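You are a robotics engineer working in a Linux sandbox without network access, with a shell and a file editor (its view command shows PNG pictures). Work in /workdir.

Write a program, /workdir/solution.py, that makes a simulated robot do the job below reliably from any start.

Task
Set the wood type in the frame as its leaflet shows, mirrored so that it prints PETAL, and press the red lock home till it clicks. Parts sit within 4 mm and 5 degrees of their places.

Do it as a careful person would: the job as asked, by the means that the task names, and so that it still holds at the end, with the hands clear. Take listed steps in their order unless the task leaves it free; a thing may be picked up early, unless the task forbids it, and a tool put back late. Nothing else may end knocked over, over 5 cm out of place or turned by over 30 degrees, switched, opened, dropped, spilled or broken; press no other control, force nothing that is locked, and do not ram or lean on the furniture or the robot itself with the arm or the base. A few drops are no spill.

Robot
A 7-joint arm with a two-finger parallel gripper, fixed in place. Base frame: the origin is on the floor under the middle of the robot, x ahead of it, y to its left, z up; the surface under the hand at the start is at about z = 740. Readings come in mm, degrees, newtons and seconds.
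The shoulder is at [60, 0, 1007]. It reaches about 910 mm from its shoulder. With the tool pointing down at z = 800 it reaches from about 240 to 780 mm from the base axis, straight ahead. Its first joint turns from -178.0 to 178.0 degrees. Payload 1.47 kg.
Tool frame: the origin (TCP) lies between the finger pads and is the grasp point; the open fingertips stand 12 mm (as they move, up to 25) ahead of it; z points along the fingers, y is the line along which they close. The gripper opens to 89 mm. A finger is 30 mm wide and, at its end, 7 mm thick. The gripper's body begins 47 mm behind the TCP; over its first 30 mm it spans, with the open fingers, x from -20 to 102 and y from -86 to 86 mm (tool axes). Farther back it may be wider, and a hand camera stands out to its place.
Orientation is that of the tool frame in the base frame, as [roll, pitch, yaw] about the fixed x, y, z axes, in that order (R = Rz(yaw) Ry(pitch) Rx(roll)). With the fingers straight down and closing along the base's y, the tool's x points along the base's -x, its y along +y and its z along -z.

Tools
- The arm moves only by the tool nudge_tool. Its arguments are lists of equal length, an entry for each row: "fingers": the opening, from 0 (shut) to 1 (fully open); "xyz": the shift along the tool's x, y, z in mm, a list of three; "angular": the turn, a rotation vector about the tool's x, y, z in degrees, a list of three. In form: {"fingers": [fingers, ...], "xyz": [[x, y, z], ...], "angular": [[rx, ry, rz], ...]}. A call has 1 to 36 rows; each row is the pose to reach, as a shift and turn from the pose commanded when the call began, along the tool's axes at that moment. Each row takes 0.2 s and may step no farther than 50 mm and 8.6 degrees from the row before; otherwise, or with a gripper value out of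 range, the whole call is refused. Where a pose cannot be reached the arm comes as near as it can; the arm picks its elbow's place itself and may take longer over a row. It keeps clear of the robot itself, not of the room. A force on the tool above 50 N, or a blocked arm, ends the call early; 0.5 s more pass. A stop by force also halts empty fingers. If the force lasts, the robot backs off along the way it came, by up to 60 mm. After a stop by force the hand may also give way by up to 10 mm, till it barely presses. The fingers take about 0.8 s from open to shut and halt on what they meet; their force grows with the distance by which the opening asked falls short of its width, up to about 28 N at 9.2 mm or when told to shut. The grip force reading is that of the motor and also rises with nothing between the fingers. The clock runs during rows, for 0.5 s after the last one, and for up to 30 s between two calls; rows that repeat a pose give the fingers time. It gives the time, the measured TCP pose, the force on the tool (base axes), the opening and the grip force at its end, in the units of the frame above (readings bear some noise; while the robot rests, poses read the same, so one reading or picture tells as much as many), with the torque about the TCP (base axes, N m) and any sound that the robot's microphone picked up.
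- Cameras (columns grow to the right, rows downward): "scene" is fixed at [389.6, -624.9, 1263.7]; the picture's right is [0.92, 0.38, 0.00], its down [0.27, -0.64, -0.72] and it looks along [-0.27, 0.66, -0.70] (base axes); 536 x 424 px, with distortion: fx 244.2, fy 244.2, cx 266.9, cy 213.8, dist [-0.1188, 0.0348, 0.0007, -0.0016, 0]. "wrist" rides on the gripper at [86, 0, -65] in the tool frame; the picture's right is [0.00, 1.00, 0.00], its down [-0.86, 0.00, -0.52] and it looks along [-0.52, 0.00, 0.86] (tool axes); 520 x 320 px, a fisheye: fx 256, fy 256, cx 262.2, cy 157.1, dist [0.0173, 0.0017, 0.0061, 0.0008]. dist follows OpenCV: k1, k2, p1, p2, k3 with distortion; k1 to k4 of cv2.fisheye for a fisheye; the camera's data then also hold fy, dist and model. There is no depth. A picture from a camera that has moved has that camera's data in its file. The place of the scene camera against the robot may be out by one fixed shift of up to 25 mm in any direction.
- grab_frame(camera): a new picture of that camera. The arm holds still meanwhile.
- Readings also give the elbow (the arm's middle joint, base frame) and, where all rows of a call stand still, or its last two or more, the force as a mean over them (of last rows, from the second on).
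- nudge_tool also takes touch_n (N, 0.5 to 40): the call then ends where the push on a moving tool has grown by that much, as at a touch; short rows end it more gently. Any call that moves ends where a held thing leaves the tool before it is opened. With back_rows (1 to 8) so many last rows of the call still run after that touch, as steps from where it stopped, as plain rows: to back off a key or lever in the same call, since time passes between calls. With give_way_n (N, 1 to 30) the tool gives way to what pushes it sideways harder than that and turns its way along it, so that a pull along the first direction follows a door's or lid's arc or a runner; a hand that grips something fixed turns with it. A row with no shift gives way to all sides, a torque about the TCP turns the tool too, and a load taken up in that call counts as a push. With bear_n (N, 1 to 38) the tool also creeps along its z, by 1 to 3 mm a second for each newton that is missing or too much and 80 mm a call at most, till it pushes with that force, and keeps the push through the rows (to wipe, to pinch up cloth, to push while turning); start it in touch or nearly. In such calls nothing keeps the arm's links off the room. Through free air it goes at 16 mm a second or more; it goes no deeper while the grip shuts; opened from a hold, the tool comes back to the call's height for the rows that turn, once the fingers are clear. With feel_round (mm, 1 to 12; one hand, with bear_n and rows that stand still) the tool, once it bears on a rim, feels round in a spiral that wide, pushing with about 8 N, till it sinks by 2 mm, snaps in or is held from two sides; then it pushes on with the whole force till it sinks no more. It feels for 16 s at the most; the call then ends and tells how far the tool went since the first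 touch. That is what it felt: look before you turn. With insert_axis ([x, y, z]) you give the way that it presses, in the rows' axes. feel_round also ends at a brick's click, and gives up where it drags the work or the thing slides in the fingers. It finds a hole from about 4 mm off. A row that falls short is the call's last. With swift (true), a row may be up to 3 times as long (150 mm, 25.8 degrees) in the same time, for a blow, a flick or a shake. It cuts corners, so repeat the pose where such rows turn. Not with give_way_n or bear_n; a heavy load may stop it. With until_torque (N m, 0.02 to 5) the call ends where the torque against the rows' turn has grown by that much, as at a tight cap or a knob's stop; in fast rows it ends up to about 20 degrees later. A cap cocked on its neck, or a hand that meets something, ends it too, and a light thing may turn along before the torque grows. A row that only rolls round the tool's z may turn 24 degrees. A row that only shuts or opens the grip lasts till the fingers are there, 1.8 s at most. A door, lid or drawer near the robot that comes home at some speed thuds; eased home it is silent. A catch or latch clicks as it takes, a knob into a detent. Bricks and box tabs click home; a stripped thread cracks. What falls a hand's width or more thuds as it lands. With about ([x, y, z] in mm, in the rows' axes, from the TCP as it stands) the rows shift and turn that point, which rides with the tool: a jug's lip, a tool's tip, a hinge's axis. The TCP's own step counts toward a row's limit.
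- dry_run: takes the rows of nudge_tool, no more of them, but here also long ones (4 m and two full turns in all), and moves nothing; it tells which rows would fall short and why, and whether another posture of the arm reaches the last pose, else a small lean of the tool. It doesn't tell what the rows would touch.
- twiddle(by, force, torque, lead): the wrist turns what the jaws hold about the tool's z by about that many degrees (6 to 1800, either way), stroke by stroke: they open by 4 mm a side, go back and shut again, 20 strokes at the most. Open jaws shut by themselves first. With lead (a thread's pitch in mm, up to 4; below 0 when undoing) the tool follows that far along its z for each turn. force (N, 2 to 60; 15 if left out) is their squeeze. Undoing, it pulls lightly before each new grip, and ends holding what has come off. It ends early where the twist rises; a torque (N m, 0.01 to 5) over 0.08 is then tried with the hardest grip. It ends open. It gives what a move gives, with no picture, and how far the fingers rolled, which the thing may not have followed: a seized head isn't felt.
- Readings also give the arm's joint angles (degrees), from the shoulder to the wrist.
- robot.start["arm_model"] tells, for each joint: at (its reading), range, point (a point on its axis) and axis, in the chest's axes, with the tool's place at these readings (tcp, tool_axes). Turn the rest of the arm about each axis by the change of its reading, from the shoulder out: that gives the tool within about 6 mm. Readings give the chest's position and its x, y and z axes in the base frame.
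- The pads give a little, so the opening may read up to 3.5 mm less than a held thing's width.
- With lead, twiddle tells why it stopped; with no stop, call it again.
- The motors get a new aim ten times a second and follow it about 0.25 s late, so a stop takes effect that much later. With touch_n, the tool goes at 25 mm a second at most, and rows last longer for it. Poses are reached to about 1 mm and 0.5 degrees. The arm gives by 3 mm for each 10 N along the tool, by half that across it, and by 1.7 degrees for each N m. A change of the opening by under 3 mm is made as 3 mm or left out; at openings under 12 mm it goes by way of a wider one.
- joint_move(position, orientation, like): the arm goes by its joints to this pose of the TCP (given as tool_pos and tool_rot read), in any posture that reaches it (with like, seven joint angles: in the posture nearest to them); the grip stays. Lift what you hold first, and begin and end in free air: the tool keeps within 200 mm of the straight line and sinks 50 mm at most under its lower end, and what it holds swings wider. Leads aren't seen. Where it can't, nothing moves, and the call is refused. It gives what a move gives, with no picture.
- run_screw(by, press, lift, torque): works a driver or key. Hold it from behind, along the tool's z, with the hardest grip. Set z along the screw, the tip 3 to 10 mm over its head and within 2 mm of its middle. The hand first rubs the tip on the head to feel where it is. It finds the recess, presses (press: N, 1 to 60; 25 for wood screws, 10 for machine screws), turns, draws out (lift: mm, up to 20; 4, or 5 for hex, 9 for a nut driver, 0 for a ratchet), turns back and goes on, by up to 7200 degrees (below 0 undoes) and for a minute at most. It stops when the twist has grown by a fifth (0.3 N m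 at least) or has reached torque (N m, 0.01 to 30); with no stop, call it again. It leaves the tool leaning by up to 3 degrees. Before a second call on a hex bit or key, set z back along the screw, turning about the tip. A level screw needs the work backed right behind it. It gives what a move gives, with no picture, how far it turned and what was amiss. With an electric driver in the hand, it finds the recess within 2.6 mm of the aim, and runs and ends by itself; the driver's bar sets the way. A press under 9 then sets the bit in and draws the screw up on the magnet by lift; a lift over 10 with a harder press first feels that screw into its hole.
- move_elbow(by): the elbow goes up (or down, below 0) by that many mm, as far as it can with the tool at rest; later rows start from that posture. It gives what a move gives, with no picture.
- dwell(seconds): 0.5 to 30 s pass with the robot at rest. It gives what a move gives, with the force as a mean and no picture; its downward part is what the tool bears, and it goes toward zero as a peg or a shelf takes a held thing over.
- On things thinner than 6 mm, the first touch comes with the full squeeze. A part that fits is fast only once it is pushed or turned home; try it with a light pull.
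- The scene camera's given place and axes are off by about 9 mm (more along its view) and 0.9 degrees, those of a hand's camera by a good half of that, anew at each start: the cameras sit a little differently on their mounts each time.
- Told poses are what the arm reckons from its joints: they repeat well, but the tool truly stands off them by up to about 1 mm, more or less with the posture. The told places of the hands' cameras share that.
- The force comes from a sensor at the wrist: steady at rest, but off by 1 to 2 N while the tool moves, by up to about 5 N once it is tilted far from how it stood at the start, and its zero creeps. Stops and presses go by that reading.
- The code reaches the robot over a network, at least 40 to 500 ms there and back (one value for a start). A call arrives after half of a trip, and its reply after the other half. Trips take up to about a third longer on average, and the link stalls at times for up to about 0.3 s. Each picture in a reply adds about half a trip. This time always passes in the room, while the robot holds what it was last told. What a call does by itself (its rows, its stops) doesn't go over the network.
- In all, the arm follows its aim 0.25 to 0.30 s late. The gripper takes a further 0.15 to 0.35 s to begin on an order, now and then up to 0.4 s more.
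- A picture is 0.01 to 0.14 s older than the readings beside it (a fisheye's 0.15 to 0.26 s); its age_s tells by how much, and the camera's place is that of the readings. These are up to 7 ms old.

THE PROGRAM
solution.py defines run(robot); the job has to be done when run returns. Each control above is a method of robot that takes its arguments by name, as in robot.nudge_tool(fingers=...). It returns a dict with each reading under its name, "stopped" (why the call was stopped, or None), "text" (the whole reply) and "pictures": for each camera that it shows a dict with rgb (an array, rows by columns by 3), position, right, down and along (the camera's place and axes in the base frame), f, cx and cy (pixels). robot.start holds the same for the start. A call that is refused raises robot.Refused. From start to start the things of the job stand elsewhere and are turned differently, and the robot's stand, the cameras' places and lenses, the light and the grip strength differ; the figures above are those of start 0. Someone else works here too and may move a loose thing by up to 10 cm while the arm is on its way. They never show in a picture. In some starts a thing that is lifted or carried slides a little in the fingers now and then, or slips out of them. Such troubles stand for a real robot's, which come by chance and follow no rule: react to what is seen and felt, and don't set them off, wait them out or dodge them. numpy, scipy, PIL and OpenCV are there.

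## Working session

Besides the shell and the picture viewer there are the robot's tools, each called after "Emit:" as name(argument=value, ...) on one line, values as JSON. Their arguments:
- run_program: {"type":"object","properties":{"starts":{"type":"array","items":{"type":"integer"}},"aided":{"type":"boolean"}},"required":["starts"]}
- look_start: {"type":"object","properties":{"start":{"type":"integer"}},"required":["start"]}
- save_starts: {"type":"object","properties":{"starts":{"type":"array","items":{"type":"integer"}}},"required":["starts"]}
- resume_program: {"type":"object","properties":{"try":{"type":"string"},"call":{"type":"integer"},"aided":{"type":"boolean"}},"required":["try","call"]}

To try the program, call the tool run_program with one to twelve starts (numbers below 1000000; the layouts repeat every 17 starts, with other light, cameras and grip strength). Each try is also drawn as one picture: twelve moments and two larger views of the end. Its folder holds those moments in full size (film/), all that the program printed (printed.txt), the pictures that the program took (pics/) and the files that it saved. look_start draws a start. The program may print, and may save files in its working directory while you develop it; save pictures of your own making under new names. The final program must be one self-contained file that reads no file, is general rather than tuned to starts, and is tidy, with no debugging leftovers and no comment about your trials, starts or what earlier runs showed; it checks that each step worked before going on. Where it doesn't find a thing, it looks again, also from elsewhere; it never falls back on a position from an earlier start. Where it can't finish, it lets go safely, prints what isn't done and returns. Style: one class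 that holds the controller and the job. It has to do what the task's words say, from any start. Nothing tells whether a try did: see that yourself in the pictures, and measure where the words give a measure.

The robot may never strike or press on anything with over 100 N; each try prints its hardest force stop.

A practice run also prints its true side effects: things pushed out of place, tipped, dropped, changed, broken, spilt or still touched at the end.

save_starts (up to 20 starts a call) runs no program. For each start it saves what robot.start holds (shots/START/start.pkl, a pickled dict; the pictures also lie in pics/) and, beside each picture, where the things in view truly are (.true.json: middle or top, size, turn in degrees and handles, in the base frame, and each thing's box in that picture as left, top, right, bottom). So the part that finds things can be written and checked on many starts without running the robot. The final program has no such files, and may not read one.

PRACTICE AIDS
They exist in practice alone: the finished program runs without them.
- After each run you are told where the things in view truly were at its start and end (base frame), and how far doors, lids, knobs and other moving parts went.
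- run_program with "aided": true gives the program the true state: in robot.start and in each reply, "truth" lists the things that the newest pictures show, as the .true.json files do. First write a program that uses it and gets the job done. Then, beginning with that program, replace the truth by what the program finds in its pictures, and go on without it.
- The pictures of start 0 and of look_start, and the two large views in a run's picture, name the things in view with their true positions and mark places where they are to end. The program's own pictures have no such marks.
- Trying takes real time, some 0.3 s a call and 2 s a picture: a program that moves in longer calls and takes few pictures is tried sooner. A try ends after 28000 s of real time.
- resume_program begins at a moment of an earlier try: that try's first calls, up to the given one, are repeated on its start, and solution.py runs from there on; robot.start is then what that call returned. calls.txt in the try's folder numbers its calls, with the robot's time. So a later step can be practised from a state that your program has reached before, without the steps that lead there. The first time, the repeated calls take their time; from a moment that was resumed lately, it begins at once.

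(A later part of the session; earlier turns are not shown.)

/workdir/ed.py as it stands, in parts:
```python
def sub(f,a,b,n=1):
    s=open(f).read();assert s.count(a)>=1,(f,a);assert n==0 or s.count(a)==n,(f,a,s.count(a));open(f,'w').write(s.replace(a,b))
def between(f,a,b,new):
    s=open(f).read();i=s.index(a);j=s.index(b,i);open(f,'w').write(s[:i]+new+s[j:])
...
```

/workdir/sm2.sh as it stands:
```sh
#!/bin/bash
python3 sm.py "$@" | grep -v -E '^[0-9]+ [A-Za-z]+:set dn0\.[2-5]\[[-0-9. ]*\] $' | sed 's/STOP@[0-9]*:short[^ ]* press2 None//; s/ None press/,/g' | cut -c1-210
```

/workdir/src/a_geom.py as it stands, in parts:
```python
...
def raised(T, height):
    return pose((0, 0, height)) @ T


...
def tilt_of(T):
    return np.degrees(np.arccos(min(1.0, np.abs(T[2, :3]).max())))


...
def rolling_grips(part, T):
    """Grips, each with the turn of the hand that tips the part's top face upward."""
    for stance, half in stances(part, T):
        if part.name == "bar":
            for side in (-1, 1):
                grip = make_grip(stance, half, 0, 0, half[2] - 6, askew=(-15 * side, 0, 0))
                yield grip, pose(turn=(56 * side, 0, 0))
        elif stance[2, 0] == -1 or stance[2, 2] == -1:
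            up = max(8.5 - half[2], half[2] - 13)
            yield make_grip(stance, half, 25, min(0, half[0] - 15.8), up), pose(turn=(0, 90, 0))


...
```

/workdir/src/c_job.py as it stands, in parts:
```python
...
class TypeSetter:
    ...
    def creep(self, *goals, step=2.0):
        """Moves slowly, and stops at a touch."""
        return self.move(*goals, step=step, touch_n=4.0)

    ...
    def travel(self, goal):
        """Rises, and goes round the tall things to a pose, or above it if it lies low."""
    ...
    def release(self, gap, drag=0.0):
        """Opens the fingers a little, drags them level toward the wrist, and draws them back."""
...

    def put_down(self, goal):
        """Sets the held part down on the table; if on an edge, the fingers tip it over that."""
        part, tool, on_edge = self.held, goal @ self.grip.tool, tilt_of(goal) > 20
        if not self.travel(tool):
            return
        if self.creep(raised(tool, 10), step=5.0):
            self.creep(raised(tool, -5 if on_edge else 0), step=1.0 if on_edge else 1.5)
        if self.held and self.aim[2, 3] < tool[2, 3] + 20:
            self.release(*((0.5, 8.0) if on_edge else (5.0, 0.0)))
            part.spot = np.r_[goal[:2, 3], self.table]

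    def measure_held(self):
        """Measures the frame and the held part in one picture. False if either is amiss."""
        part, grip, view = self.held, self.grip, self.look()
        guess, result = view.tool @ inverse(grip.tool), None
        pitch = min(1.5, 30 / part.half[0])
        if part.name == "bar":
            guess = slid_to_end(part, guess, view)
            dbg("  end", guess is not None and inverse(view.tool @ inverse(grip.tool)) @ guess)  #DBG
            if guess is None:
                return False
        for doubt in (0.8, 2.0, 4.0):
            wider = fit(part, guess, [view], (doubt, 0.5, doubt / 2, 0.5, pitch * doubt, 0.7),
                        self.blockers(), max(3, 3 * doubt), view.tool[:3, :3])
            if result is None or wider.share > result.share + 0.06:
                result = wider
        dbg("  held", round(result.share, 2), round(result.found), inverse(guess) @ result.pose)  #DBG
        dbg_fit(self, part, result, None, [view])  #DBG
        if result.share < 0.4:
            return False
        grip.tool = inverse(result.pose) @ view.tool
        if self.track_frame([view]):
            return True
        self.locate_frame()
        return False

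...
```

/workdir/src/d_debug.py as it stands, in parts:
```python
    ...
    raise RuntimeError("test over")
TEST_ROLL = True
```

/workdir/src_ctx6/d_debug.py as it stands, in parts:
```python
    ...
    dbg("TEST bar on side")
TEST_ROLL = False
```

Emit:
run_program(starts=[64,68])

```text
start 64: the program ran to its end; ended at 572 s after 214 calls; force stops 0; side effects: none; picture: runs/027_start64/film.png
truly, at the start (base frame, mm): type frame middle [602.0, 17.0, 749.0], turned -85.0 degrees; fern ornament block middle [515.0, -203.0, 758.0], turned 89.0 degrees; letter l block middle [355.0, 173.0, 752.0], turned 113.0 degrees; letter a block middle [608.0, 343.0, 758.0], turned -93.0 degrees; letter t block middle [420.0, 387.0, 752.0], turned 34.0 degrees; letter e block middle [501.0, -157.0, 758.0], turned -121.0 degrees; letter p block middle [519.0, 299.0, 758.0], turned 105.0 degrees; tulip ornament block middle [573.0, 235.0, 758.0], turned 72.0 degrees; spacing bar middle [610.0, -245.0, 754.0], turned -90.0 degrees; red spring lock middle [547.0, -418.0, 749.0], turned 26.0 degrees; type lock board middle [565.0, -245.0, 744.0], turned -90.0 degrees
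truly, at the end (base frame, mm): type frame middle [602.0, 17.0, 749.0], turned -85.0 degrees; fern ornament block middle [515.0, -203.0, 758.0], turned 89.0 degrees; letter l block middle [355.0, 173.0, 752.0], turned 113.0 degrees; letter a block middle [608.0, 343.0, 758.0], turned -93.0 degrees; letter t block middle [420.0, 387.0, 752.0], turned 34.0 degrees; letter e block middle [501.0, -157.0, 758.0], turned -121.0 degrees; letter p block middle [519.0, 299.0, 758.0], turned 105.0 degrees; tulip ornament block middle [573.0, 235.0, 758.0], turned 72.0 degrees; spacing bar middle [465.0, 20.0, 747.0], turned -58.0 degrees; red spring lock middle [547.0, -418.0, 749.0], turned 26.0 degrees; type block board middle [565.0, 275.0, 744.0], turned -90.0 degrees; type lock board middle [565.0, -245.0, 744.0], turned -90.0 degrees; type setting leaflet middle [807.0, 63.0, 873.0], turned -95.0 degrees
Stopped: test over.
Not done: not seen in place are bar, fern, L, A, T, E, P, tulip, lock.
Not done: the lock isn't pressed home.

start 68: the program ran to its end; ended at 613 s after 222 calls; force stops 0; side effects: none; picture: runs/027_start68/film.png
truly, at the start (base frame, mm): type frame middle [545.0, -35.0, 749.0], turned -88.0 degrees; fern ornament block middle [520.0, -295.0, 758.0], turned -90.0 degrees; letter l block middle [415.0, -111.0, 752.0], turned 21.0 degrees; letter a block middle [596.0, 303.0, 758.0], turned -45.0 degrees; letter t block middle [533.0, 161.0, 758.0], turned 137.0 degrees; letter e block middle [654.0, -89.0, 752.0], turned 59.0 degrees; letter p block middle [529.0, 240.0, 758.0], turned -89.0 degrees; tulip ornament block middle [614.0, 207.0, 758.0], turned -89.0 degrees; spacing bar middle [610.0, -295.0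, 754.0], turned -90.0 degrees; red spring lock middle [417.0, -251.0, 749.0], turned -81.0 degrees; type block board middle [573.0, 241.0, 744.0], turned -89.0 degrees; type setting leaflet middle [800.0, -19.0, 873.0], turned -87.0 degrees
truly, at the end (base frame, mm): type frame middle [545.0, -35.0, 749.0], turned -88.0 degrees; fern ornament block middle [520.0, -295.0, 758.0], turned -90.0 degrees; letter l block middle [415.0, -111.0, 752.0], turned 21.0 degrees; letter a block middle [596.0, 303.0, 758.0], turned -45.0 degrees; letter t block middle [533.0, 161.0, 758.0], turned 137.0 degrees; letter e block middle [654.0, -89.0, 752.0], turned 59.0 degrees; letter p block middle [529.0, 240.0, 758.0], turned -89.0 degrees; tulip ornament block middle [614.0, 207.0, 758.0], turned -89.0 degrees; spacing bar middle [396.0, 89.0, 748.0], turned -47.0 degrees; red spring lock middle [417.0, -251.0, 749.0], turned -81.0 degrees; type block board middle [573.0, 241.0, 744.0], turned -89.0 degrees; type setting leaflet middle [800.0, -19.0, 873.0], turned -87.0 degrees; type lock board middle [565.0, -295.0, 744.0], turned -90.0 degrees
Stopped: test over.
Not done: not seen in place are bar, fern, L, A, T, E, P, tulip, lock.
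Not done: the lock isn't pressed home.
```

```bash
cd /workdir; for s in 64 68; do echo == $s; grep -E 'seen bar 2|grip bar|none|LOST|Error' runs/027_start$s/log.txt | cut -c1-150 ; done
```

```text
== 64
 50   111 seen bar 2 0.76 291 [611.0 -244.4 752.7 | -0.2 -0.5 89.9] up 2+1 tilt 0.5
 55   124   grip bar 14.0 14.0 25.7 [-0.2, -0.3, -0.1]
 65   145 seen bar 2 0.87 335 [454.0 13.2 747.3 | -0.3 -0.4 115.2] up 2+1 tilt 0.4
 70   159   grip bar 14.0 14.7 25.6 [0.4, -0.2, -0.5]
 83   201 seen bar 2 0.99 410 [452.2 9.3 746.2 | 54.7 86.0 87.9] up 1+1 tilt 1.4
 93   230   grip bar 16.0 17.2 26.9 [0.2, -0.1, 0.2]
 94   232 LOST bar [457.4  13.  783. ] ['stopped in row 6: the held thing left the tool; the commanded pose is now the measured one']
 98   239 seen bar 2 0.97 400 [450.6 8.6 745.4 | 54.4 86.2 88.2] up 1+1 tilt 1.4
109   273   grip bar 16.0 16.1 22.9 [0.2, -0.2, 0.0]
119   292 seen bar 2 0.99 400 [454.8 10.2 745.5 | 54.3 86.2 88.4] up 1+1 tilt 1.5
130   326   grip bar 16.0 17.2 27.6 [0.3, -0.1, 0.1]
141   355 seen bar 2 0.98 401 [450.7 7.4 747.0 | -0.4 -0.9 115.5] up 2+1 tilt 0.9
146   371   grip bar 14.0 14.7 24.9 [-0.1, 0.0, 0.0]
159   413 seen bar 2 0.97 403 [451.8 9.2 745.3 | 54.1 86.8 88.7] up 1+1 tilt 1.4
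169   443   grip bar 16.0 16.8 24.7 [0.0, -0.2, 0.4]
180   473 seen bar 2 0.85 290 [451.6 8.1 747.5 | -0.5 -0.0 115.9] up 2+1 tilt 0.4
185   485   grip bar 14.0 15.2 27.1 [0.2, -0.2, 0.1]
189   502 LOST bar [438.2   2.  816.8] ['stopped in row 5: the held thing left the tool; the commanded pose is now the measured one']
193   512 seen bar 2 0.98 331 [461.4 17.3 745.5 | 50.7 89.7 92.7] up 1+1 tilt 1.9
203   542   grip bar 16.0 16.1 25.1 [0.1, -0.1, 0.0]
204   544 LOST bar [460.8  17.  778.8] ['stopped in row 6: the held thing left the tool; the commanded pose is now the measured one']
208   551 seen bar 2 0.99 335 [465.7 19.5 746.2 | 50.8 90.7 92.5] up 1+1 tilt 1.1
    raise RuntimeError("test over")
RuntimeError: test over
== 68
 47   103 seen bar 2 0.87 294 [608.9 -294.4 753.5 | -1.1 -1.4 90.2] up 2+1 tilt 1.6
 52   117   grip bar 14.0 14.0 24.3 [0.1, 0.0, 0.4]
 65   145 seen bar 2 0.95 329 [388.9 84.3 747.7 | -0.8 -1.9 133.0] up 2+1 tilt 1.6
 70   158   grip bar 14.0 15.2 27.8 [0.2, -0.2, 0.8]
 83   200 seen bar 2 0.99 344 [387.8 82.1 747.0 | 44.1 102.7 97.6] up 1+1 tilt 2.9
 93   229   grip bar 16.0 17.2 24.7 [0.2, -0.5, 1.0]
104   259 seen bar 2 0.93 371 [387.4 82.0 747.8 | -0.4 -1.9 134.1] up 2+1 tilt 1.5
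109   275   grip bar 14.0 14.8 24.4 [0.1, -0.6, 1.1]
122   316 seen bar 2 0.95 355 [390.1 84.1 747.0 | 41.0 98.7 102.1] up 1+1 tilt 1.9
132   346   grip bar 16.0 16.8 25.3 [0.4, -0.2, 0.3]
143   376 seen bar 2 0.95 393 [398.3 92.9 747.1 | -0.5 -1.9 128.5] up 2+1 tilt 1.6
148   388   grip bar 14.0 14.8 25.0 [0.1, -0.3, 0.5]
161   430 seen bar 2 0.93 366 [387.1 81.8 746.8 | 47.9 98.1 94.7] up 1+1 tilt 2.0
171   460   grip bar 16.0 17.2 25.7 [0.5, -0.4, 0.4]
182   490 seen bar 2 0.95 383 [387.2 81.9 748.3 | -0.3 -1.9 128.3] up 2+1 tilt 1.5
187   507   grip bar 14.0 14.8 26.8 [0.2, -0.4, 0.7]
200   548 seen bar 2 0.91 360 [387.3 81.9 746.8 | 46.5 98.1 96.0] up 1+1 tilt 1.2
210   579   grip bar 16.0 16.8 24.1 [0.0, -0.4, 0.8]
221   609 seen bar 2 0.98 340 [395.2 89.4 748.3 | -0.4 -2.1 133.4] up 2+1 tilt 1.7
    raise RuntimeError("test over")
RuntimeError: test over
```

```bash
cd /workdir && python3 - <<'E'
from ed import *
between(C,'    def put_down(self, goal):','    def measure_held','''    def put_down(self, goal):
        """Sets the held part down on the table; if on an edge, the fingers tip it over that."""
        part, tool = self.held, goal @ self.grip.tool
        deeper, gap, drag = (5.0, 0.5, 8.0) if tilt_of(goal) > 20 else (0.0, 5.0, 0.0)
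        if not self.travel(tool):
            return
        if self.creep(raised(tool, 10), step=5.0):
            self.creep(raised(tool, -deeper), step=1.2)
        if self.held and self.aim[2, 3] < tool[2, 3] + 20:
            self.release(gap, drag)
            part.spot = np.r_[goal[:2, 3], self.table]

''')
sub(A,'''    """Grips, each with the turn of the hand that tips the part's top face upward."""''','''    """Grips, each with the turn of the part that tips its top face upward.

    The thin bar is taken askew, so that it gets past its balance before a finger meets the table.
    """''')
sub('/workdir/src/d_debug.py','TEST_ROLL = True','TEST_ROLL = False')
E
./build.sh; awk 'length>100' src/a_geom.py src/b_vision.py; grep -v DBG src/c_job.py | awk 'length>100'
```

```text
1772 solution.py
```

Emit:
run_program(starts=[102,103,104,105,106,107,108,109])

```text
start 102: the program ran to its end; ended at 747 s after 327 calls; force stops 0; side effects: none; picture: runs/028_start102/film.png
truly, at the start (base frame, mm): type frame middle [545.0, -35.0, 749.0], turned -88.0 degrees; fern ornament block middle [520.0, -295.0, 758.0], turned -90.0 degrees; letter l block middle [415.0, -111.0, 752.0], turned 21.0 degrees; letter a block middle [596.0, 303.0, 758.0], turned -45.0 degrees; letter t block middle [533.0, 161.0, 758.0], turned 137.0 degrees; letter e block middle [654.0, -89.0, 752.0], turned 59.0 degrees; letter p block middle [529.0, 240.0, 758.0], turned -89.0 degrees; tulip ornament block middle [614.0, 207.0, 758.0], turned -89.0 degrees; spacing bar middle [610.0, -295.0, 754.0], turned -90.0 degrees; red spring lock middle [417.0, -251.0, 749.0], turned -81.0 degrees; type lock board middle [565.0, -295.0, 744.0], turned -90.0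 degrees
truly, at the end (base frame, mm): type frame middle [546.0, -34.0, 749.0], turned -87.0 degrees; fern ornament block middle [535.0, 45.0, 762.0], turned -87.0 degrees; letter l block middle [536.0, 20.0, 762.0], turned -87.0 degrees; letter a block middle [537.0, -3.0, 762.0], turned -87.0 degrees; letter t block middle [539.0, -28.0, 762.0], turned -87.0 degrees; letter e block middle [540.0, -51.0, 762.0], turned -87.0 degrees; letter p block middle [540.0, -72.0, 762.0], turned -87.0 degrees; tulip ornament block middle [541.0, -96.0, 762.0], turned -87.0 degrees; spacing bar middle [564.0, -34.0, 758.0], turned -87.0 degrees; red spring lock middle [542.0, -120.0, 761.0], turned -88.0 degrees; type setting leaflet middle [800.0, -19.0, 873.0], turned -87.0 degrees; type lock board middle [565.0, -295.0, 744.0], turned -90.0 degrees; type block board middle [573.0, 241.0, 744.0], turned -89.0 degrees
The line is set and locked.

start 103: the program ran to its end; ended at 1085 s after 496 calls; force stops 0; side effects: none; picture: runs/028_start103/film.png
truly, at the start (base frame, mm): type frame middle [629.0, 18.0, 749.0], turned -78.0 degrees; fern ornament block middle [574.0, -259.0, 758.0], turned 81.0 degrees; letter l block middle [698.0, 343.0, 758.0], turned -45.0 degrees; letter a block middle [613.0, 357.0, 758.0], turned -47.0 degrees; letter t block middle [483.0, 330.0, 752.0], turned -113.0 degrees; letter e block middle [798.0, -264.0, 752.0], turned 76.0 degrees; letter p block middle [580.0, 267.0, 758.0], turned -10.0 degrees; tulip ornament block middle [659.0, 263.0, 758.0], turned -92.0 degrees; spacing bar middle [660.0, -245.0, 754.0], turned -90.0 degrees; red spring lock middle [537.0, -340.0, 755.0], turned -154.0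 degrees; type block board middle [620.0, 299.0, 744.0], turned -92.0 degrees
truly, at the end (base frame, mm): type frame middle [629.0, 18.0, 749.0], turned -78.0 degrees; fern ornament block middle [606.0, 94.0, 762.0], turned -78.0 degrees; letter l block middle [611.0, 70.0, 762.0], turned -78.0 degrees; letter a block middle [615.0, 47.0, 762.0], turned -78.0 degrees; letter t block middle [621.0, 22.0, 762.0], turned -78.0 degrees; letter e block middle [625.0, 1.0, 762.0], turned -78.0 degrees; letter p block middle [630.0, -20.0, 762.0], turned -78.0 degrees; tulip ornament block middle [635.0, -43.0, 762.0], turned -78.0 degrees; spacing bar middle [647.0, 22.0, 758.0], turned -78.0 degrees; red spring lock middle [639.0, -67.0, 761.0], turned -79.0 degrees; type lock board middle [615.0, -245.0, 744.0], turned -90.0 degrees; type setting leaflet middle [856.0, 50.0, 873.0], turned -94.0 degrees; type block board middle [620.0, 299.0, 744.0], turned -92.0 degrees
The line is set and locked.

start 104: the program ran to its end; ended at 722 s after 321 calls; force stops 0; side effects: none; picture: runs/028_start104/film.png
truly, at the start (base frame, mm): type frame middle [583.0, -36.0, 749.0], turned 135.0 degrees; fern ornament block middle [570.0, -295.0, 758.0], turned -90.0 degrees; letter l block middle [493.0, 418.0, 752.0], turned 65.0 degrees; letter a block middle [625.0, 268.0, 758.0], turned 141.0 degrees; letter t block middle [421.0, 115.0, 752.0], turned -11.0 degrees; letter e block middle [552.0, -201.0, 758.0], turned 117.0 degrees; letter p block middle [593.0, 199.0, 758.0], turned 96.0 degrees; tulip ornament block middle [655.0, 190.0, 758.0], turned -90.0 degrees; spacing bar middle [660.0, -295.0, 754.0], turned -90.0 degrees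; red spring lock middle [598.0, -488.0, 749.0], turned 30.0 degrees; type block board middle [615.0, 225.0, 744.0], turned -90.0 degrees
truly, at the end (base frame, mm): type frame middle [583.0, -36.0, 749.0], turned 135.0 degrees; fern ornament block middle [644.0, -87.0, 762.0], turned 135.0 degrees; letter l block middle [627.0, -69.0, 762.0], turned 135.0 degrees; letter a block middle [611.0, -53.0, 762.0], turned 135.0 degrees; letter t block middle [592.0, -35.0, 762.0], turned 135.0 degrees; letter e block middle [577.0, -19.0, 762.0], turned 135.0 degrees; letter p block middle [562.0, -5.0, 762.0], turned 135.0 degrees; tulip ornament block middle [545.0, 12.0, 762.0], turned 135.0 degrees; spacing bar middle [571.0, -49.0, 758.0], turned -45.0 degrees; red spring lock middle [528.0, 29.0, 761.0], turned 136.0 degrees; type block board middle [615.0, 225.0, 744.0], turned -90.0 degrees; type lock board middle [615.0, -295.0, 744.0], turned -90.0 degrees; type setting leaflet middle [858.0, 11.0, 873.0], turned -97.0 degrees
The line is set and locked.

start 105: the program ran to its end; ended at 873 s after 392 calls; force stops 0; side effects: none; picture: runs/028_start105/film.png
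truly, at the start (base frame, mm): type frame middle [590.0, 32.0, 749.0], turned -29.0 degrees; fern ornament block middle [573.0, -260.0, 758.0], turned -90.0 degrees; letter l block middle [678.0, -120.0, 752.0], turned -4.0 degrees; letter a block middle [605.0, 359.0, 758.0], turned -87.0 degrees; letter t block middle [807.0, 303.0, 752.0], turned -28.0 degrees; letter e block middle [744.0, -249.0, 752.0], turned -52.0 degrees; letter p block middle [567.0, 286.0, 758.0], turned -87.0 degrees; tulip ornament block middle [629.0, 250.0, 758.0], turned -132.0 degrees; spacing bar middle [663.0, -260.0, 754.0], turned -90.0 degrees; red spring lock middle [365.0, -246.0, 749.0], turned -168.0 degrees; type lock board middle [618.0, -260.0, 744.0], turned -90.0 degrees
truly, at the end (base frame, mm): type frame middle [590.0, 32.0, 749.0], turned -29.0 degrees; fern ornament block middle [517.0, 64.0, 762.0], turned -29.0 degrees; letter l block middle [538.0, 52.0, 762.0], turned -29.0 degrees; letter a block middle [558.0, 41.0, 762.0], turned -29.0 degrees; letter t block middle [581.0, 29.0, 762.0], turned -29.0 degrees; letter e block middle [600.0, 18.0, 762.0], turned -29.0 degrees; letter p block middle [619.0, 9.0, 762.0], turned -29.0 degrees; tulip ornament block middle [640.0, -3.0, 762.0], turned -29.0 degrees; spacing bar middle [599.0, 48.0, 758.0], turned -29.0 degrees; red spring lock middle [661.0, -15.0, 761.0], turned -29.0 degrees; type block board middle [602.0, 289.0, 744.0], turned -87.0 degrees; type setting leaflet middle [854.0, 38.0, 873.0], turned -90.0 degrees; type lock board middle [618.0, -260.0, 744.0], turned -90.0 degrees
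The line is set and locked.

start 106: the program ran to its end; ended at 787 s after 373 calls; force stops 0; side effects: none; picture: runs/028_start106/film.png
truly, at the start (base frame, mm): type frame middle [623.0, -22.0, 749.0], turned 78.0 degrees; fern ornament block middle [578.0, -283.0, 758.0], turned -77.0 degrees; letter l block middle [784.0, 268.0, 752.0], turned -33.0 degrees; letter a block middle [601.0, 305.0, 758.0], turned 31.0 degrees; letter t block middle [652.0, 411.0, 752.0], turned -106.0 degrees; letter e block middle [471.0, -132.0, 752.0], turned 41.0 degrees; letter p block middle [570.0, 225.0, 758.0], turned -90.0 degrees; tulip ornament block middle [642.0, 197.0, 758.0], turned 47.0 degrees; spacing bar middle [660.0, -295.0, 754.0], turned -90.0 degrees; red spring lock middle [445.0, -417.0, 749.0], turned -149.0 degrees; type block board middle [615.0, 225.0, 744.0], turned -90.0 degrees
truly, at the end (base frame, mm): type frame middle [623.0, -22.0, 749.0], turned 78.0 degrees; fern ornament block middle [613.0, -101.0, 762.0], turned 78.0 degrees; letter l block middle [618.0, -77.0, 762.0], turned 78.0 degrees; letter a block middle [622.0, -55.0, 762.0], turned 78.0 degrees; letter t block middle [628.0, -30.0, 762.0], turned 78.0 degrees; letter e block middle [632.0, -8.0, 762.0], turned 78.0 degrees; letter p block middle [637.0, 13.0, 762.0], turned 78.0 degrees; tulip ornament block middle [642.0, 36.0, 762.0], turned 78.0 degrees; spacing bar middle [605.0, -19.0, 758.0], turned -102.0 degrees; red spring lock middle [647.0, 60.0, 761.0], turned 78.0 degrees; type block board middle [615.0, 225.0, 744.0], turned -90.0 degrees; type lock board middle [615.0, -295.0, 744.0], turned -90.0 degrees; type setting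 leaflet middle [858.0, -77.0, 873.0], turned -89.0 degrees
The line is set and locked.

start 107: the program ran to its end; ended at 724 s after 321 calls; force stops 0; side effects: none; picture: runs/028_start107/film.png
truly, at the start (base frame, mm): type frame middle [558.0, -33.0, 749.0], turned 128.0 degrees; fern ornament block middle [516.0, -270.0, 758.0], turned 84.0 degrees; letter l block middle [643.0, 143.0, 758.0], turned -23.0 degrees; letter a block middle [548.0, 279.0, 758.0], turned 167.0 degrees; letter t block middle [471.0, 401.0, 752.0], turned -19.0 degrees; letter e block middle [488.0, -214.0, 758.0], turned -19.0 degrees; letter p block middle [520.0, 225.0, 758.0], turned -90.0 degrees; tulip ornament block middle [605.0, 190.0, 758.0], turned -90.0 degrees; spacing bar middle [610.0, -295.0, 754.0], turned -90.0 degrees; red spring lock middle [505.0, -480.0, 749.0], turned -24.0 degrees; type block board middle [565.0, 225.0, 744.0], turned -90.0 degrees
truly, at the end (base frame, mm): type frame middle [558.0, -33.0, 749.0], turned 128.0 degrees; fern ornament block middle [611.0, -92.0, 762.0], turned 128.0 degrees; letter l block middle [598.0, -71.0, 762.0], turned 128.0 degrees; letter a block middle [583.0, -54.0, 762.0], turned 128.0 degrees; letter t block middle [567.0, -34.0, 762.0], turned 128.0 degrees; letter e block middle [554.0, -16.0, 762.0], turned 128.0 degrees; letter p block middle [540.0, 1.0, 762.0], turned 128.0 degrees; tulip ornament block middle [526.0, 19.0, 762.0], turned 128.0 degrees; spacing bar middle [544.0, -44.0, 758.0], turned -52.0 degrees; red spring lock middle [511.0, 39.0, 761.0], turned 128.0 degrees; type setting leaflet middle [812.0, 15.0, 873.0], turned -91.0 degrees; type block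 board middle [565.0, 225.0, 744.0], turned -90.0 degrees; type lock board middle [565.0, -295.0, 744.0], turned -90.0 degrees
The line is set and locked.

start 108: the program ran to its end; ended at 856 s after 395 calls; force stops 0; side effects: none; picture: runs/028_start108/film.png
truly, at the start (base frame, mm): type frame middle [666.0, -76.0, 749.0], turned 13.0 degrees; fern ornament block middle [711.0, -271.0, 758.0], turned -135.0 degrees; letter l block middle [635.0, 169.0, 759.0], turned -90.0 degrees; letter a block middle [780.0, 296.0, 758.0], turned 108.0 degrees; letter t block middle [563.0, 101.0, 752.0], turned 79.0 degrees; letter e block middle [716.0, 40.0, 752.0], turned -162.0 degrees; letter p block middle [670.0, 225.0, 758.0], turned -90.0 degrees; tulip ornament block middle [755.0, 190.0, 758.0], turned -90.0 degrees; spacing bar middle [760.0, -295.0, 754.0], turned -90.0 degrees; red spring lock middle [584.0, -287.0, 749.0], turned 118.0 degrees; type block board middle [715.0, 225.0, 744.0], turned -90.0 degrees
truly, at the end (base frame, mm): type frame middle [666.0, -76.0, 749.0], turned 13.0 degrees; fern ornament block middle [590.0, -100.0, 762.0], turned 13.0 degrees; letter l block middle [614.0, -95.0, 762.0], turned 13.0 degrees; letter a block middle [636.0, -89.0, 762.0], turned 13.0 degrees; letter t block middle [661.0, -84.0, 762.0], turned 13.0 degrees; letter e block middle [682.0, -78.0, 762.0], turned 13.0 degrees; letter p block middle [703.0, -74.0, 762.0], turned 13.0 degrees; tulip ornament block middle [727.0, -69.0, 762.0], turned 13.0 degrees; spacing bar middle [661.0, -58.0, 758.0], turned 13.0 degrees; red spring lock middle [750.0, -64.0, 761.0], turned -167.0 degrees; type lock board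 middle [715.0, -295.0, 744.0], turned -90.0 degrees; type block board middle [715.0, 225.0, 744.0], turned -90.0 degrees; type setting leaflet middle [973.0, -37.0, 873.0], turned -85.0 degrees
The line is set and locked.

start 109: the program ran to its end; ended at 949 s after 448 calls; force stops 0; side effects: none; picture: runs/028_start109/film.png
truly, at the start (base frame, mm): type frame middle [661.0, -82.0, 749.0], turned -85.0 degrees; fern ornament block middle [663.0, -329.0, 758.0], turned 30.0 degrees; letter l block middle [602.0, 214.0, 758.0], turned -10.0 degrees; letter a block middle [681.0, 220.0, 758.0], turned 175.0 degrees; letter t block middle [597.0, 321.0, 752.0], turned -140.0 degrees; letter e block middle [506.0, -155.0, 752.0], turned -113.0 degrees; letter p block middle [654.0, 157.0, 758.0], turned 60.0 degrees; tulip ornament block middle [711.0, 140.0, 758.0], turned -95.0 degrees; spacing bar middle [710.0, -345.0, 754.0], turned -90.0 degrees; red spring lock middle [540.0, -298.0, 749.0], turned 56.0 degrees; type lock board middle [665.0, -345.0, 744.0], turned -90.0 degrees; type block board middle [674.0, 179.0, 744.0], turned -95.0 degrees
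truly, at the end (base frame, mm): type frame middle [662.0, -82.0, 749.0], turned -85.0 degrees; fern ornament block middle [647.0, -3.0, 762.0], turned -85.0 degrees; letter l block middle [650.0, -28.0, 762.0], turned -85.0 degrees; letter a block middle [651.0, -51.0, 762.0], turned -85.0 degrees; letter t block middle [654.0, -76.0, 762.0], turned -85.0 degrees; letter e block middle [656.0, -98.0, 762.0], turned -85.0 degrees; letter p block middle [658.0, -119.0, 762.0], turned -85.0 degrees; tulip ornament block middle [659.0, -143.0, 762.0], turned -85.0 degrees; spacing bar middle [679.0, -80.0, 758.0], turned -85.0 degrees; red spring lock middle [661.0, -167.0, 761.0], turned 94.0 degrees; type block board middle [674.0, 179.0, 744.0], turned -95.0 degrees; type lock board middle [665.0, -345.0, 744.0], turned -90.0 degrees; type setting leaflet middle [898.0, -98.0, 873.0], turned -90.0 degrees
The line is set and locked.
```

```bash
cd /workdir; ./sm2.sh 028
```

```text
== 028_start102 The line is set and locked.
STOP@44:f/5.6 calib 0.82 
245 lock:put 
268 lock:put lean25 
283 lock:set dn0.5[-0.2 0.2 0.5] STOP@311:f/1.8 press14,22 snap  
END 327 calls 747 s
== 028_start103 The line is set and locked.
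STOP@44:f/6.3 calib 0.84 
72 fern:set gone@75 fern 
105 L:put lean15 STOP@117:f/4.1 
123 L:set STOP@134:f/2.8 dn3.1[4.3 0.6 3.1] held@136 0.9[0.4 -0.1 -2.6 | -0.0 -1.1 -0.1] dn0.3[4.5 0.9 0.3] 
194 E:put lean30 STOP@203:left/42.3 LOST@203 E [487. -58.4 848.9] ['stopped: 
251 tulip:set STOP@258:left/129.7 LOST@258 tulip [667.4 75.3 829.5] ['stopped REVIEW@262 not in slot tulip None 
270 tulip:set STOP@277:left/41.5 LOST@277 tulip [655.7 -14.2 829.5] ['stopped REVIEW@281 not in slot tulip None unseen:tulip@285 
298 tulip:put lean15 
317 tulip:put lean25 
336 tulip:set dn0.3[4.6 0.2 0.3] P(2.8,-0.2,0.0) REVIEW@354 not in slot P 0.89 tulip(2.7,-0.1,-0.1) REVIEW@354 not in slot tulip 0.89 P(2.4,-0.0,0.2) tulip(2.4,0.3,0.4) REVIEW@380 not in slot tulip 0.89 
418 lock:put 
441 lock:put lean25 refine@445[-0.0 -0.1 0.2 | -2.2 -0.0 -0.0] 
457 lock:set dn0.4[-0.1 0.1 0.4] STOP@482:f/1.3 press14,22,30 snap  
END 496 calls 1085 s
== 028_start104 The line is set and locked.
STOP@44:f/4.9 calib 0.89 
50 bar:set STOP@61:f/2.1 dn2.2[0.5 -5.5 2.2] 
72 fern:set STOP@83:f/1.1 dn0.9[3.6 -0.  0.9] 
182 P:set STOP@193:f/0.9 dn1.0[4.5 0.8 1. ] 
242 lock:put lean27 
263 lock:put lean25 STOP@272:f/1.1 
278 lock:set dn0.4[-0.2 0.2 0.4] STOP@306:f/2.4 press14,22,30 snap  
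END 321 calls 721 s
== 028_start105 The line is set and locked.
STOP@44:f/4.5 calib 0.89 
50 bar:set refine@53[-4.1 -0.2 0.1 | -0.0 0.1 -0.1] STOP@61:f/5.7 dn6.0[-0.6 -4.7 6. ] STOP@66:f/7.0 dn7.3[0.9 -4.8 7.3] dn0.4[-0.8 -5.  0.4] 
104 L:put 
163 T:put lean42 STOP@173:f/1.8 
204 E:put lean15 gone@207 E 
215 E:put lean27 
310 lock:put 
330 lock:put lean25 
348 lock:set STOP@363:f/4.3 dn4.6[-0.7 -0.1 4.6] lock(-0.1,-0.3,1.8) STOP@375:f/1.8 press14,22,30 snap  
END 392 calls 873 s
== 028_start106 The line is set and locked.
STOP@44:f/5.4 calib 0.88 
72 fern:set held@80 0.76[0.2 -0.0 -2.6 | 0.0 -1.1 0.0] STOP@83:f/5.2 dn5.4[4.5 -0.5 5.4] STOP@88:f/0.4 dn0.4[4.9 1. 0.4] 
99 L:put lean27 
159 T:put lean15 STOP@172:f/3.0 
178 T:set held@186 0.93[-0.1 0.0 -2.7 | -0.0 -0.1 0.2] dn0.3[4.5 0.2 0.3] 
245 tulip:set gone@248 tulip 
296 lock:put 
315 lock:put lean25 refine@319[-0.3 0.3 -0.5 | 1.6 -0.1 0.0] 
331 lock:set dn0.5[-0.2 0.2 0.5] lock(0.6,-0.1,1.7) press14,22,30 snap  
END 373 calls 787 s
== 028_start107 The line is set and locked.
STOP@44:f/6.0 calib 0.87 
50 bar:set STOP@61:f/0.9 dn1.2[0. -4.8 1.2] 
161 E:set track@171 0.5[-0.2 0.1 0.2 | 0.0 -0.0 -0.1] dn0.3[4.5 0.3 0.3] 
243 lock:put 
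264 lock:put lean25 
279 lock:set STOP@294:f/1.2 dn1.2[-0.4 -0.7 1.2] lock(0.3,-0.7,1.6) STOP@304:f/1.9 press14,22 snap  
END 321 calls 724 s
== 028_start108 The line is set and locked.
STOP@44:f/5.6 calib 0.85 
57 bar:put lean27 
118 L:set lean6 dn0.3[4.5 0.2 0.3] 
140 A:put lean30 
247 tulip:put lean15 
298 lock:put 
318 lock:put lean25 
334 lock:set held@342 0.73[-0.2 0.2 0.2 | -0.0 5.0 -0.1] STOP@343:short/18.5 route@343 room -inf route@343 room -inf 
356 lock:set dn0.5[-0.2 0.1 0.5] press14,22,30 snap  
END 395 calls 856 s
== 028_start109 The line is set and locked.
STOP@44:f/6.2 calib 0.81 
50 bar:put lean15 
65 bar:set STOP@72:left/34.2 LOST@72 bar [641.4 -46.4 822.4] ['stopped REVIEW@76 not in slot bar None 
153 A:set STOP@160:left/2.0 LOST@160 A [650.1 -56.5 829.5] ['stopped REVIEW@167 not in slot A None unseen:A@171 REVIEW@189 not in slot A None 
189 A:put lean15 STOP@198:f/0.6 
209 A:put lean25 
352 lock:put 
372 lock:put lean25 
388 lock:set STOP@395:left/94.8 LOST@395 lock [ 603.1 -101.6 828.8] REVIEW@399 not in slot lock None 
407 lock:set dn0.6[-0.1 0.2 0.6] lock(0.8,0.1,2.0) press14,22,30 snap  
END 448 calls 950 s
```

```bash
cd /workdir; ls runs | tail -4; grep -n TEST_ROLL src/d_debug.py; awk '$1>=336 && $1<=420' runs/028_start103/log.txt | cut -c1-140 | grep -v -E 'offset (bar|fern|L|A|T) |barshare' | head -50; echo; awk '$1>=334 && $1<=360' runs/028_start108/log.txt | cut -c1-160
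```

```text
028_start106
028_start107
028_start108
028_start109
49:    if not TEST_ROLL: return
59:TEST_ROLL = False
336   725 seen tulip 2 0.92 280 [485.5 -24.8 751.2 | 0.2 -0.1 117.9] up 2+1 tilt 0.2
336   725 PLAN tulip set w 34.0 open 48.0 lean 0 q [ -2.9  11.2   0.  138.5  -0.   30.4  59.1] 
339   729   refine [0.2 -0.2 0.2 | -0.1 0.0 -0.1]
341   734   grip tulip 34.0 34.1 22.9 [-0.3, 0.3, 0.8]
344   742   held 0.91 145 [0.8 -0.2 0.0 | 0.0 0.3 -0.1]
344   742   track 0.86 78 [-0.0 -0.2 0.2 | 0.0 0.0 -0.1]
346   746   held 0.9 126 [-0.1 0.0 0.0 | -0.1 0.3 0.0]
346   746   track 0.89 66 [0.0 0.1 0.6 | 0.0 0.0 0.1]
347   750   down 0.3 [4.6 0.2 0.3] [-0.6, 0.4, 0.8]
348   752   slid [-0.1  0.1  0.4] [-0.3, -1.4, 1.3]
354   764   track 0.73 345 [-0.2 0.3 0.2 | -0.0 -0.0 0.1]
354   764   offset P [2.8 -0.2 0.0 | -0.1 -1.5 -2.1]
354   764 REVIEW not in slot P 0.89
354   764   offset tulip [2.7 -0.1 -0.1 | -0.5 -0.2 -3.4]
354   764 REVIEW not in slot tulip 0.89
358   770 seen P 2 0.93 251 [630.6 -20.7 761.2 | -0.4 0.1 -80.4] up 2+1 tilt 0.4
367   792   track 0.68 729 [0.4 -0.2 0.0 | -0.0 0.1 -0.1]
367   792   offset P [2.4 -0.0 0.2 | 0.2 -0.8 -2.6]
371   798 seen tulip 2 0.87 272 [636.4 -44.5 761.7 | 0.2 0.1 -81.2] up 2+1 tilt 0.2
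380   820   track 0.67 735 [-0.1 -0.0 -0.2 | -0.0 0.0 0.0]
380   820   offset tulip [2.4 0.3 0.4 | -0.1 0.3 -3.6]
380   820 REVIEW not in slot tulip 0.89
380   820 PLAN tulip set w 34.0 open 48.0 lean 0 q [ -4.8  33.4   0.  101.1   0.3  45.8  76.5] 
383   825   refine [0.2 0.1 0.4 | -0.1 0.1 -0.1]
385   830   grip tulip 34.0 34.1 24.1 [-1.0, 0.5, 0.8]
388   834   held 0.89 143 [-0.3 0.2 0.0 | 0.1 -1.6 0.4]
388   834   track 0.81 206 [0.1 -0.0 -0.1 | 0.0 -0.1 -0.0]
390   837   held 0.87 140 [0.0 0.0 -0.0 | 0.1 -0.3 -0.0]
390   837   track 0.71 138 [0.1 0.4 0.2 | 0.0 -0.0 -0.0]
391   841   down 0.4 [4.5 0.3 0.4] [-0.6, 0.5, 1.1]
392   844   slid [-0.2  0.1  0.4] [-0.2, -1.9, 1.2]
398   854   track 0.7 352 [0.1 -0.3 -0.1 | -0.1 -0.0 0.1]
398   854   offset P [0.6 0.1 0.2 | -0.4 0.0 0.2]
398   854   offset tulip [0.5 0.6 0.2 | -0.7 0.2 0.0]
407   876   track 0.68 671 [0.4 0.1 0.0 | -0.0 0.0 -0.1]
407   876   offset E [-0.1 -0.3 0.3 | 0.4 0.8 -0.1]
407   876   offset P [0.4 0.3 0.3 | -0.2 -0.2 0.6]
407   876   offset tulip [0.5 0.7 0.3 | -0.4 -0.6 -0.0]
411   885 seen lock 2 0.85 114 [537.7 -339.1 754.4 | -13.7 88.1 14.9] up 0-1 tilt 1.3
414   895   elbow [-3.1, 37.8, -39.5, 96.8, 28.2, 55.8, 117.5]
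418   899 seen lock 4 0.88 232 [538.0 -339.2 754.4 | -14.1 87.2 15.4] up 0-1 tilt 2.1
418   899 PLAN lock put [485.  -25.  748.5] w 22.0 open 36.0 lean 0 q [ -35.4   35.9    0.    99.5   -0.    44.6 -144.3] [  -3.4   12.9    0
420   912   elbow [-73.6, 43.5, 47.4, 96.8, -37.1, 56.7, -121.5]

334   720 seen lock 2 0.87 141 [490.0 -214.8 750.4 | 1.0 -0.4 100.2] up 2+1 tilt 0.9
334   720 PLAN lock set w 34.0 open 48.0 lean 0 q [-27.3  20.    0.  125.1   0.   34.9  52.5] 
337   725   refine [0.0 0.1 0.2 | 0.0 -0.1 -0.2]
339   730   grip lock 34.0 33.9 24.5 [-0.6, -0.3, -0.1]
342   736   held 0.73 56 [-0.2 0.2 0.2 | -0.0 5.0 -0.1]
342   736   track 0.74 154 [-0.4 -0.0 0.1 | 0.0 -0.0 0.0]
343   737   stop short 18.5 0.7 [-0.7, 0.1, -0.9] 33.9
343   737   route room -inf
343   737   route room -inf
347   744   track 0.61 368 [-0.4 0.1 -0.3 | 0.0 0.1 0.1]
347   744   offset tulip [0.3 -0.0 -0.4 | -0.6 -0.9 -0.2]
356   764 seen lock 2 0.82 132 [490.1 -215.5 750.5 | -0.7 -0.2 108.3] up 2+1 tilt 0.7
356   764 PLAN lock set w 34.0 open 48.0 lean 0 q [-27.2  20.2   0.  124.8   0.   35.   44.4] 
359   771   refine [0.2 -0.0 0.1 | 0.0 -0.2 -0.0]
```

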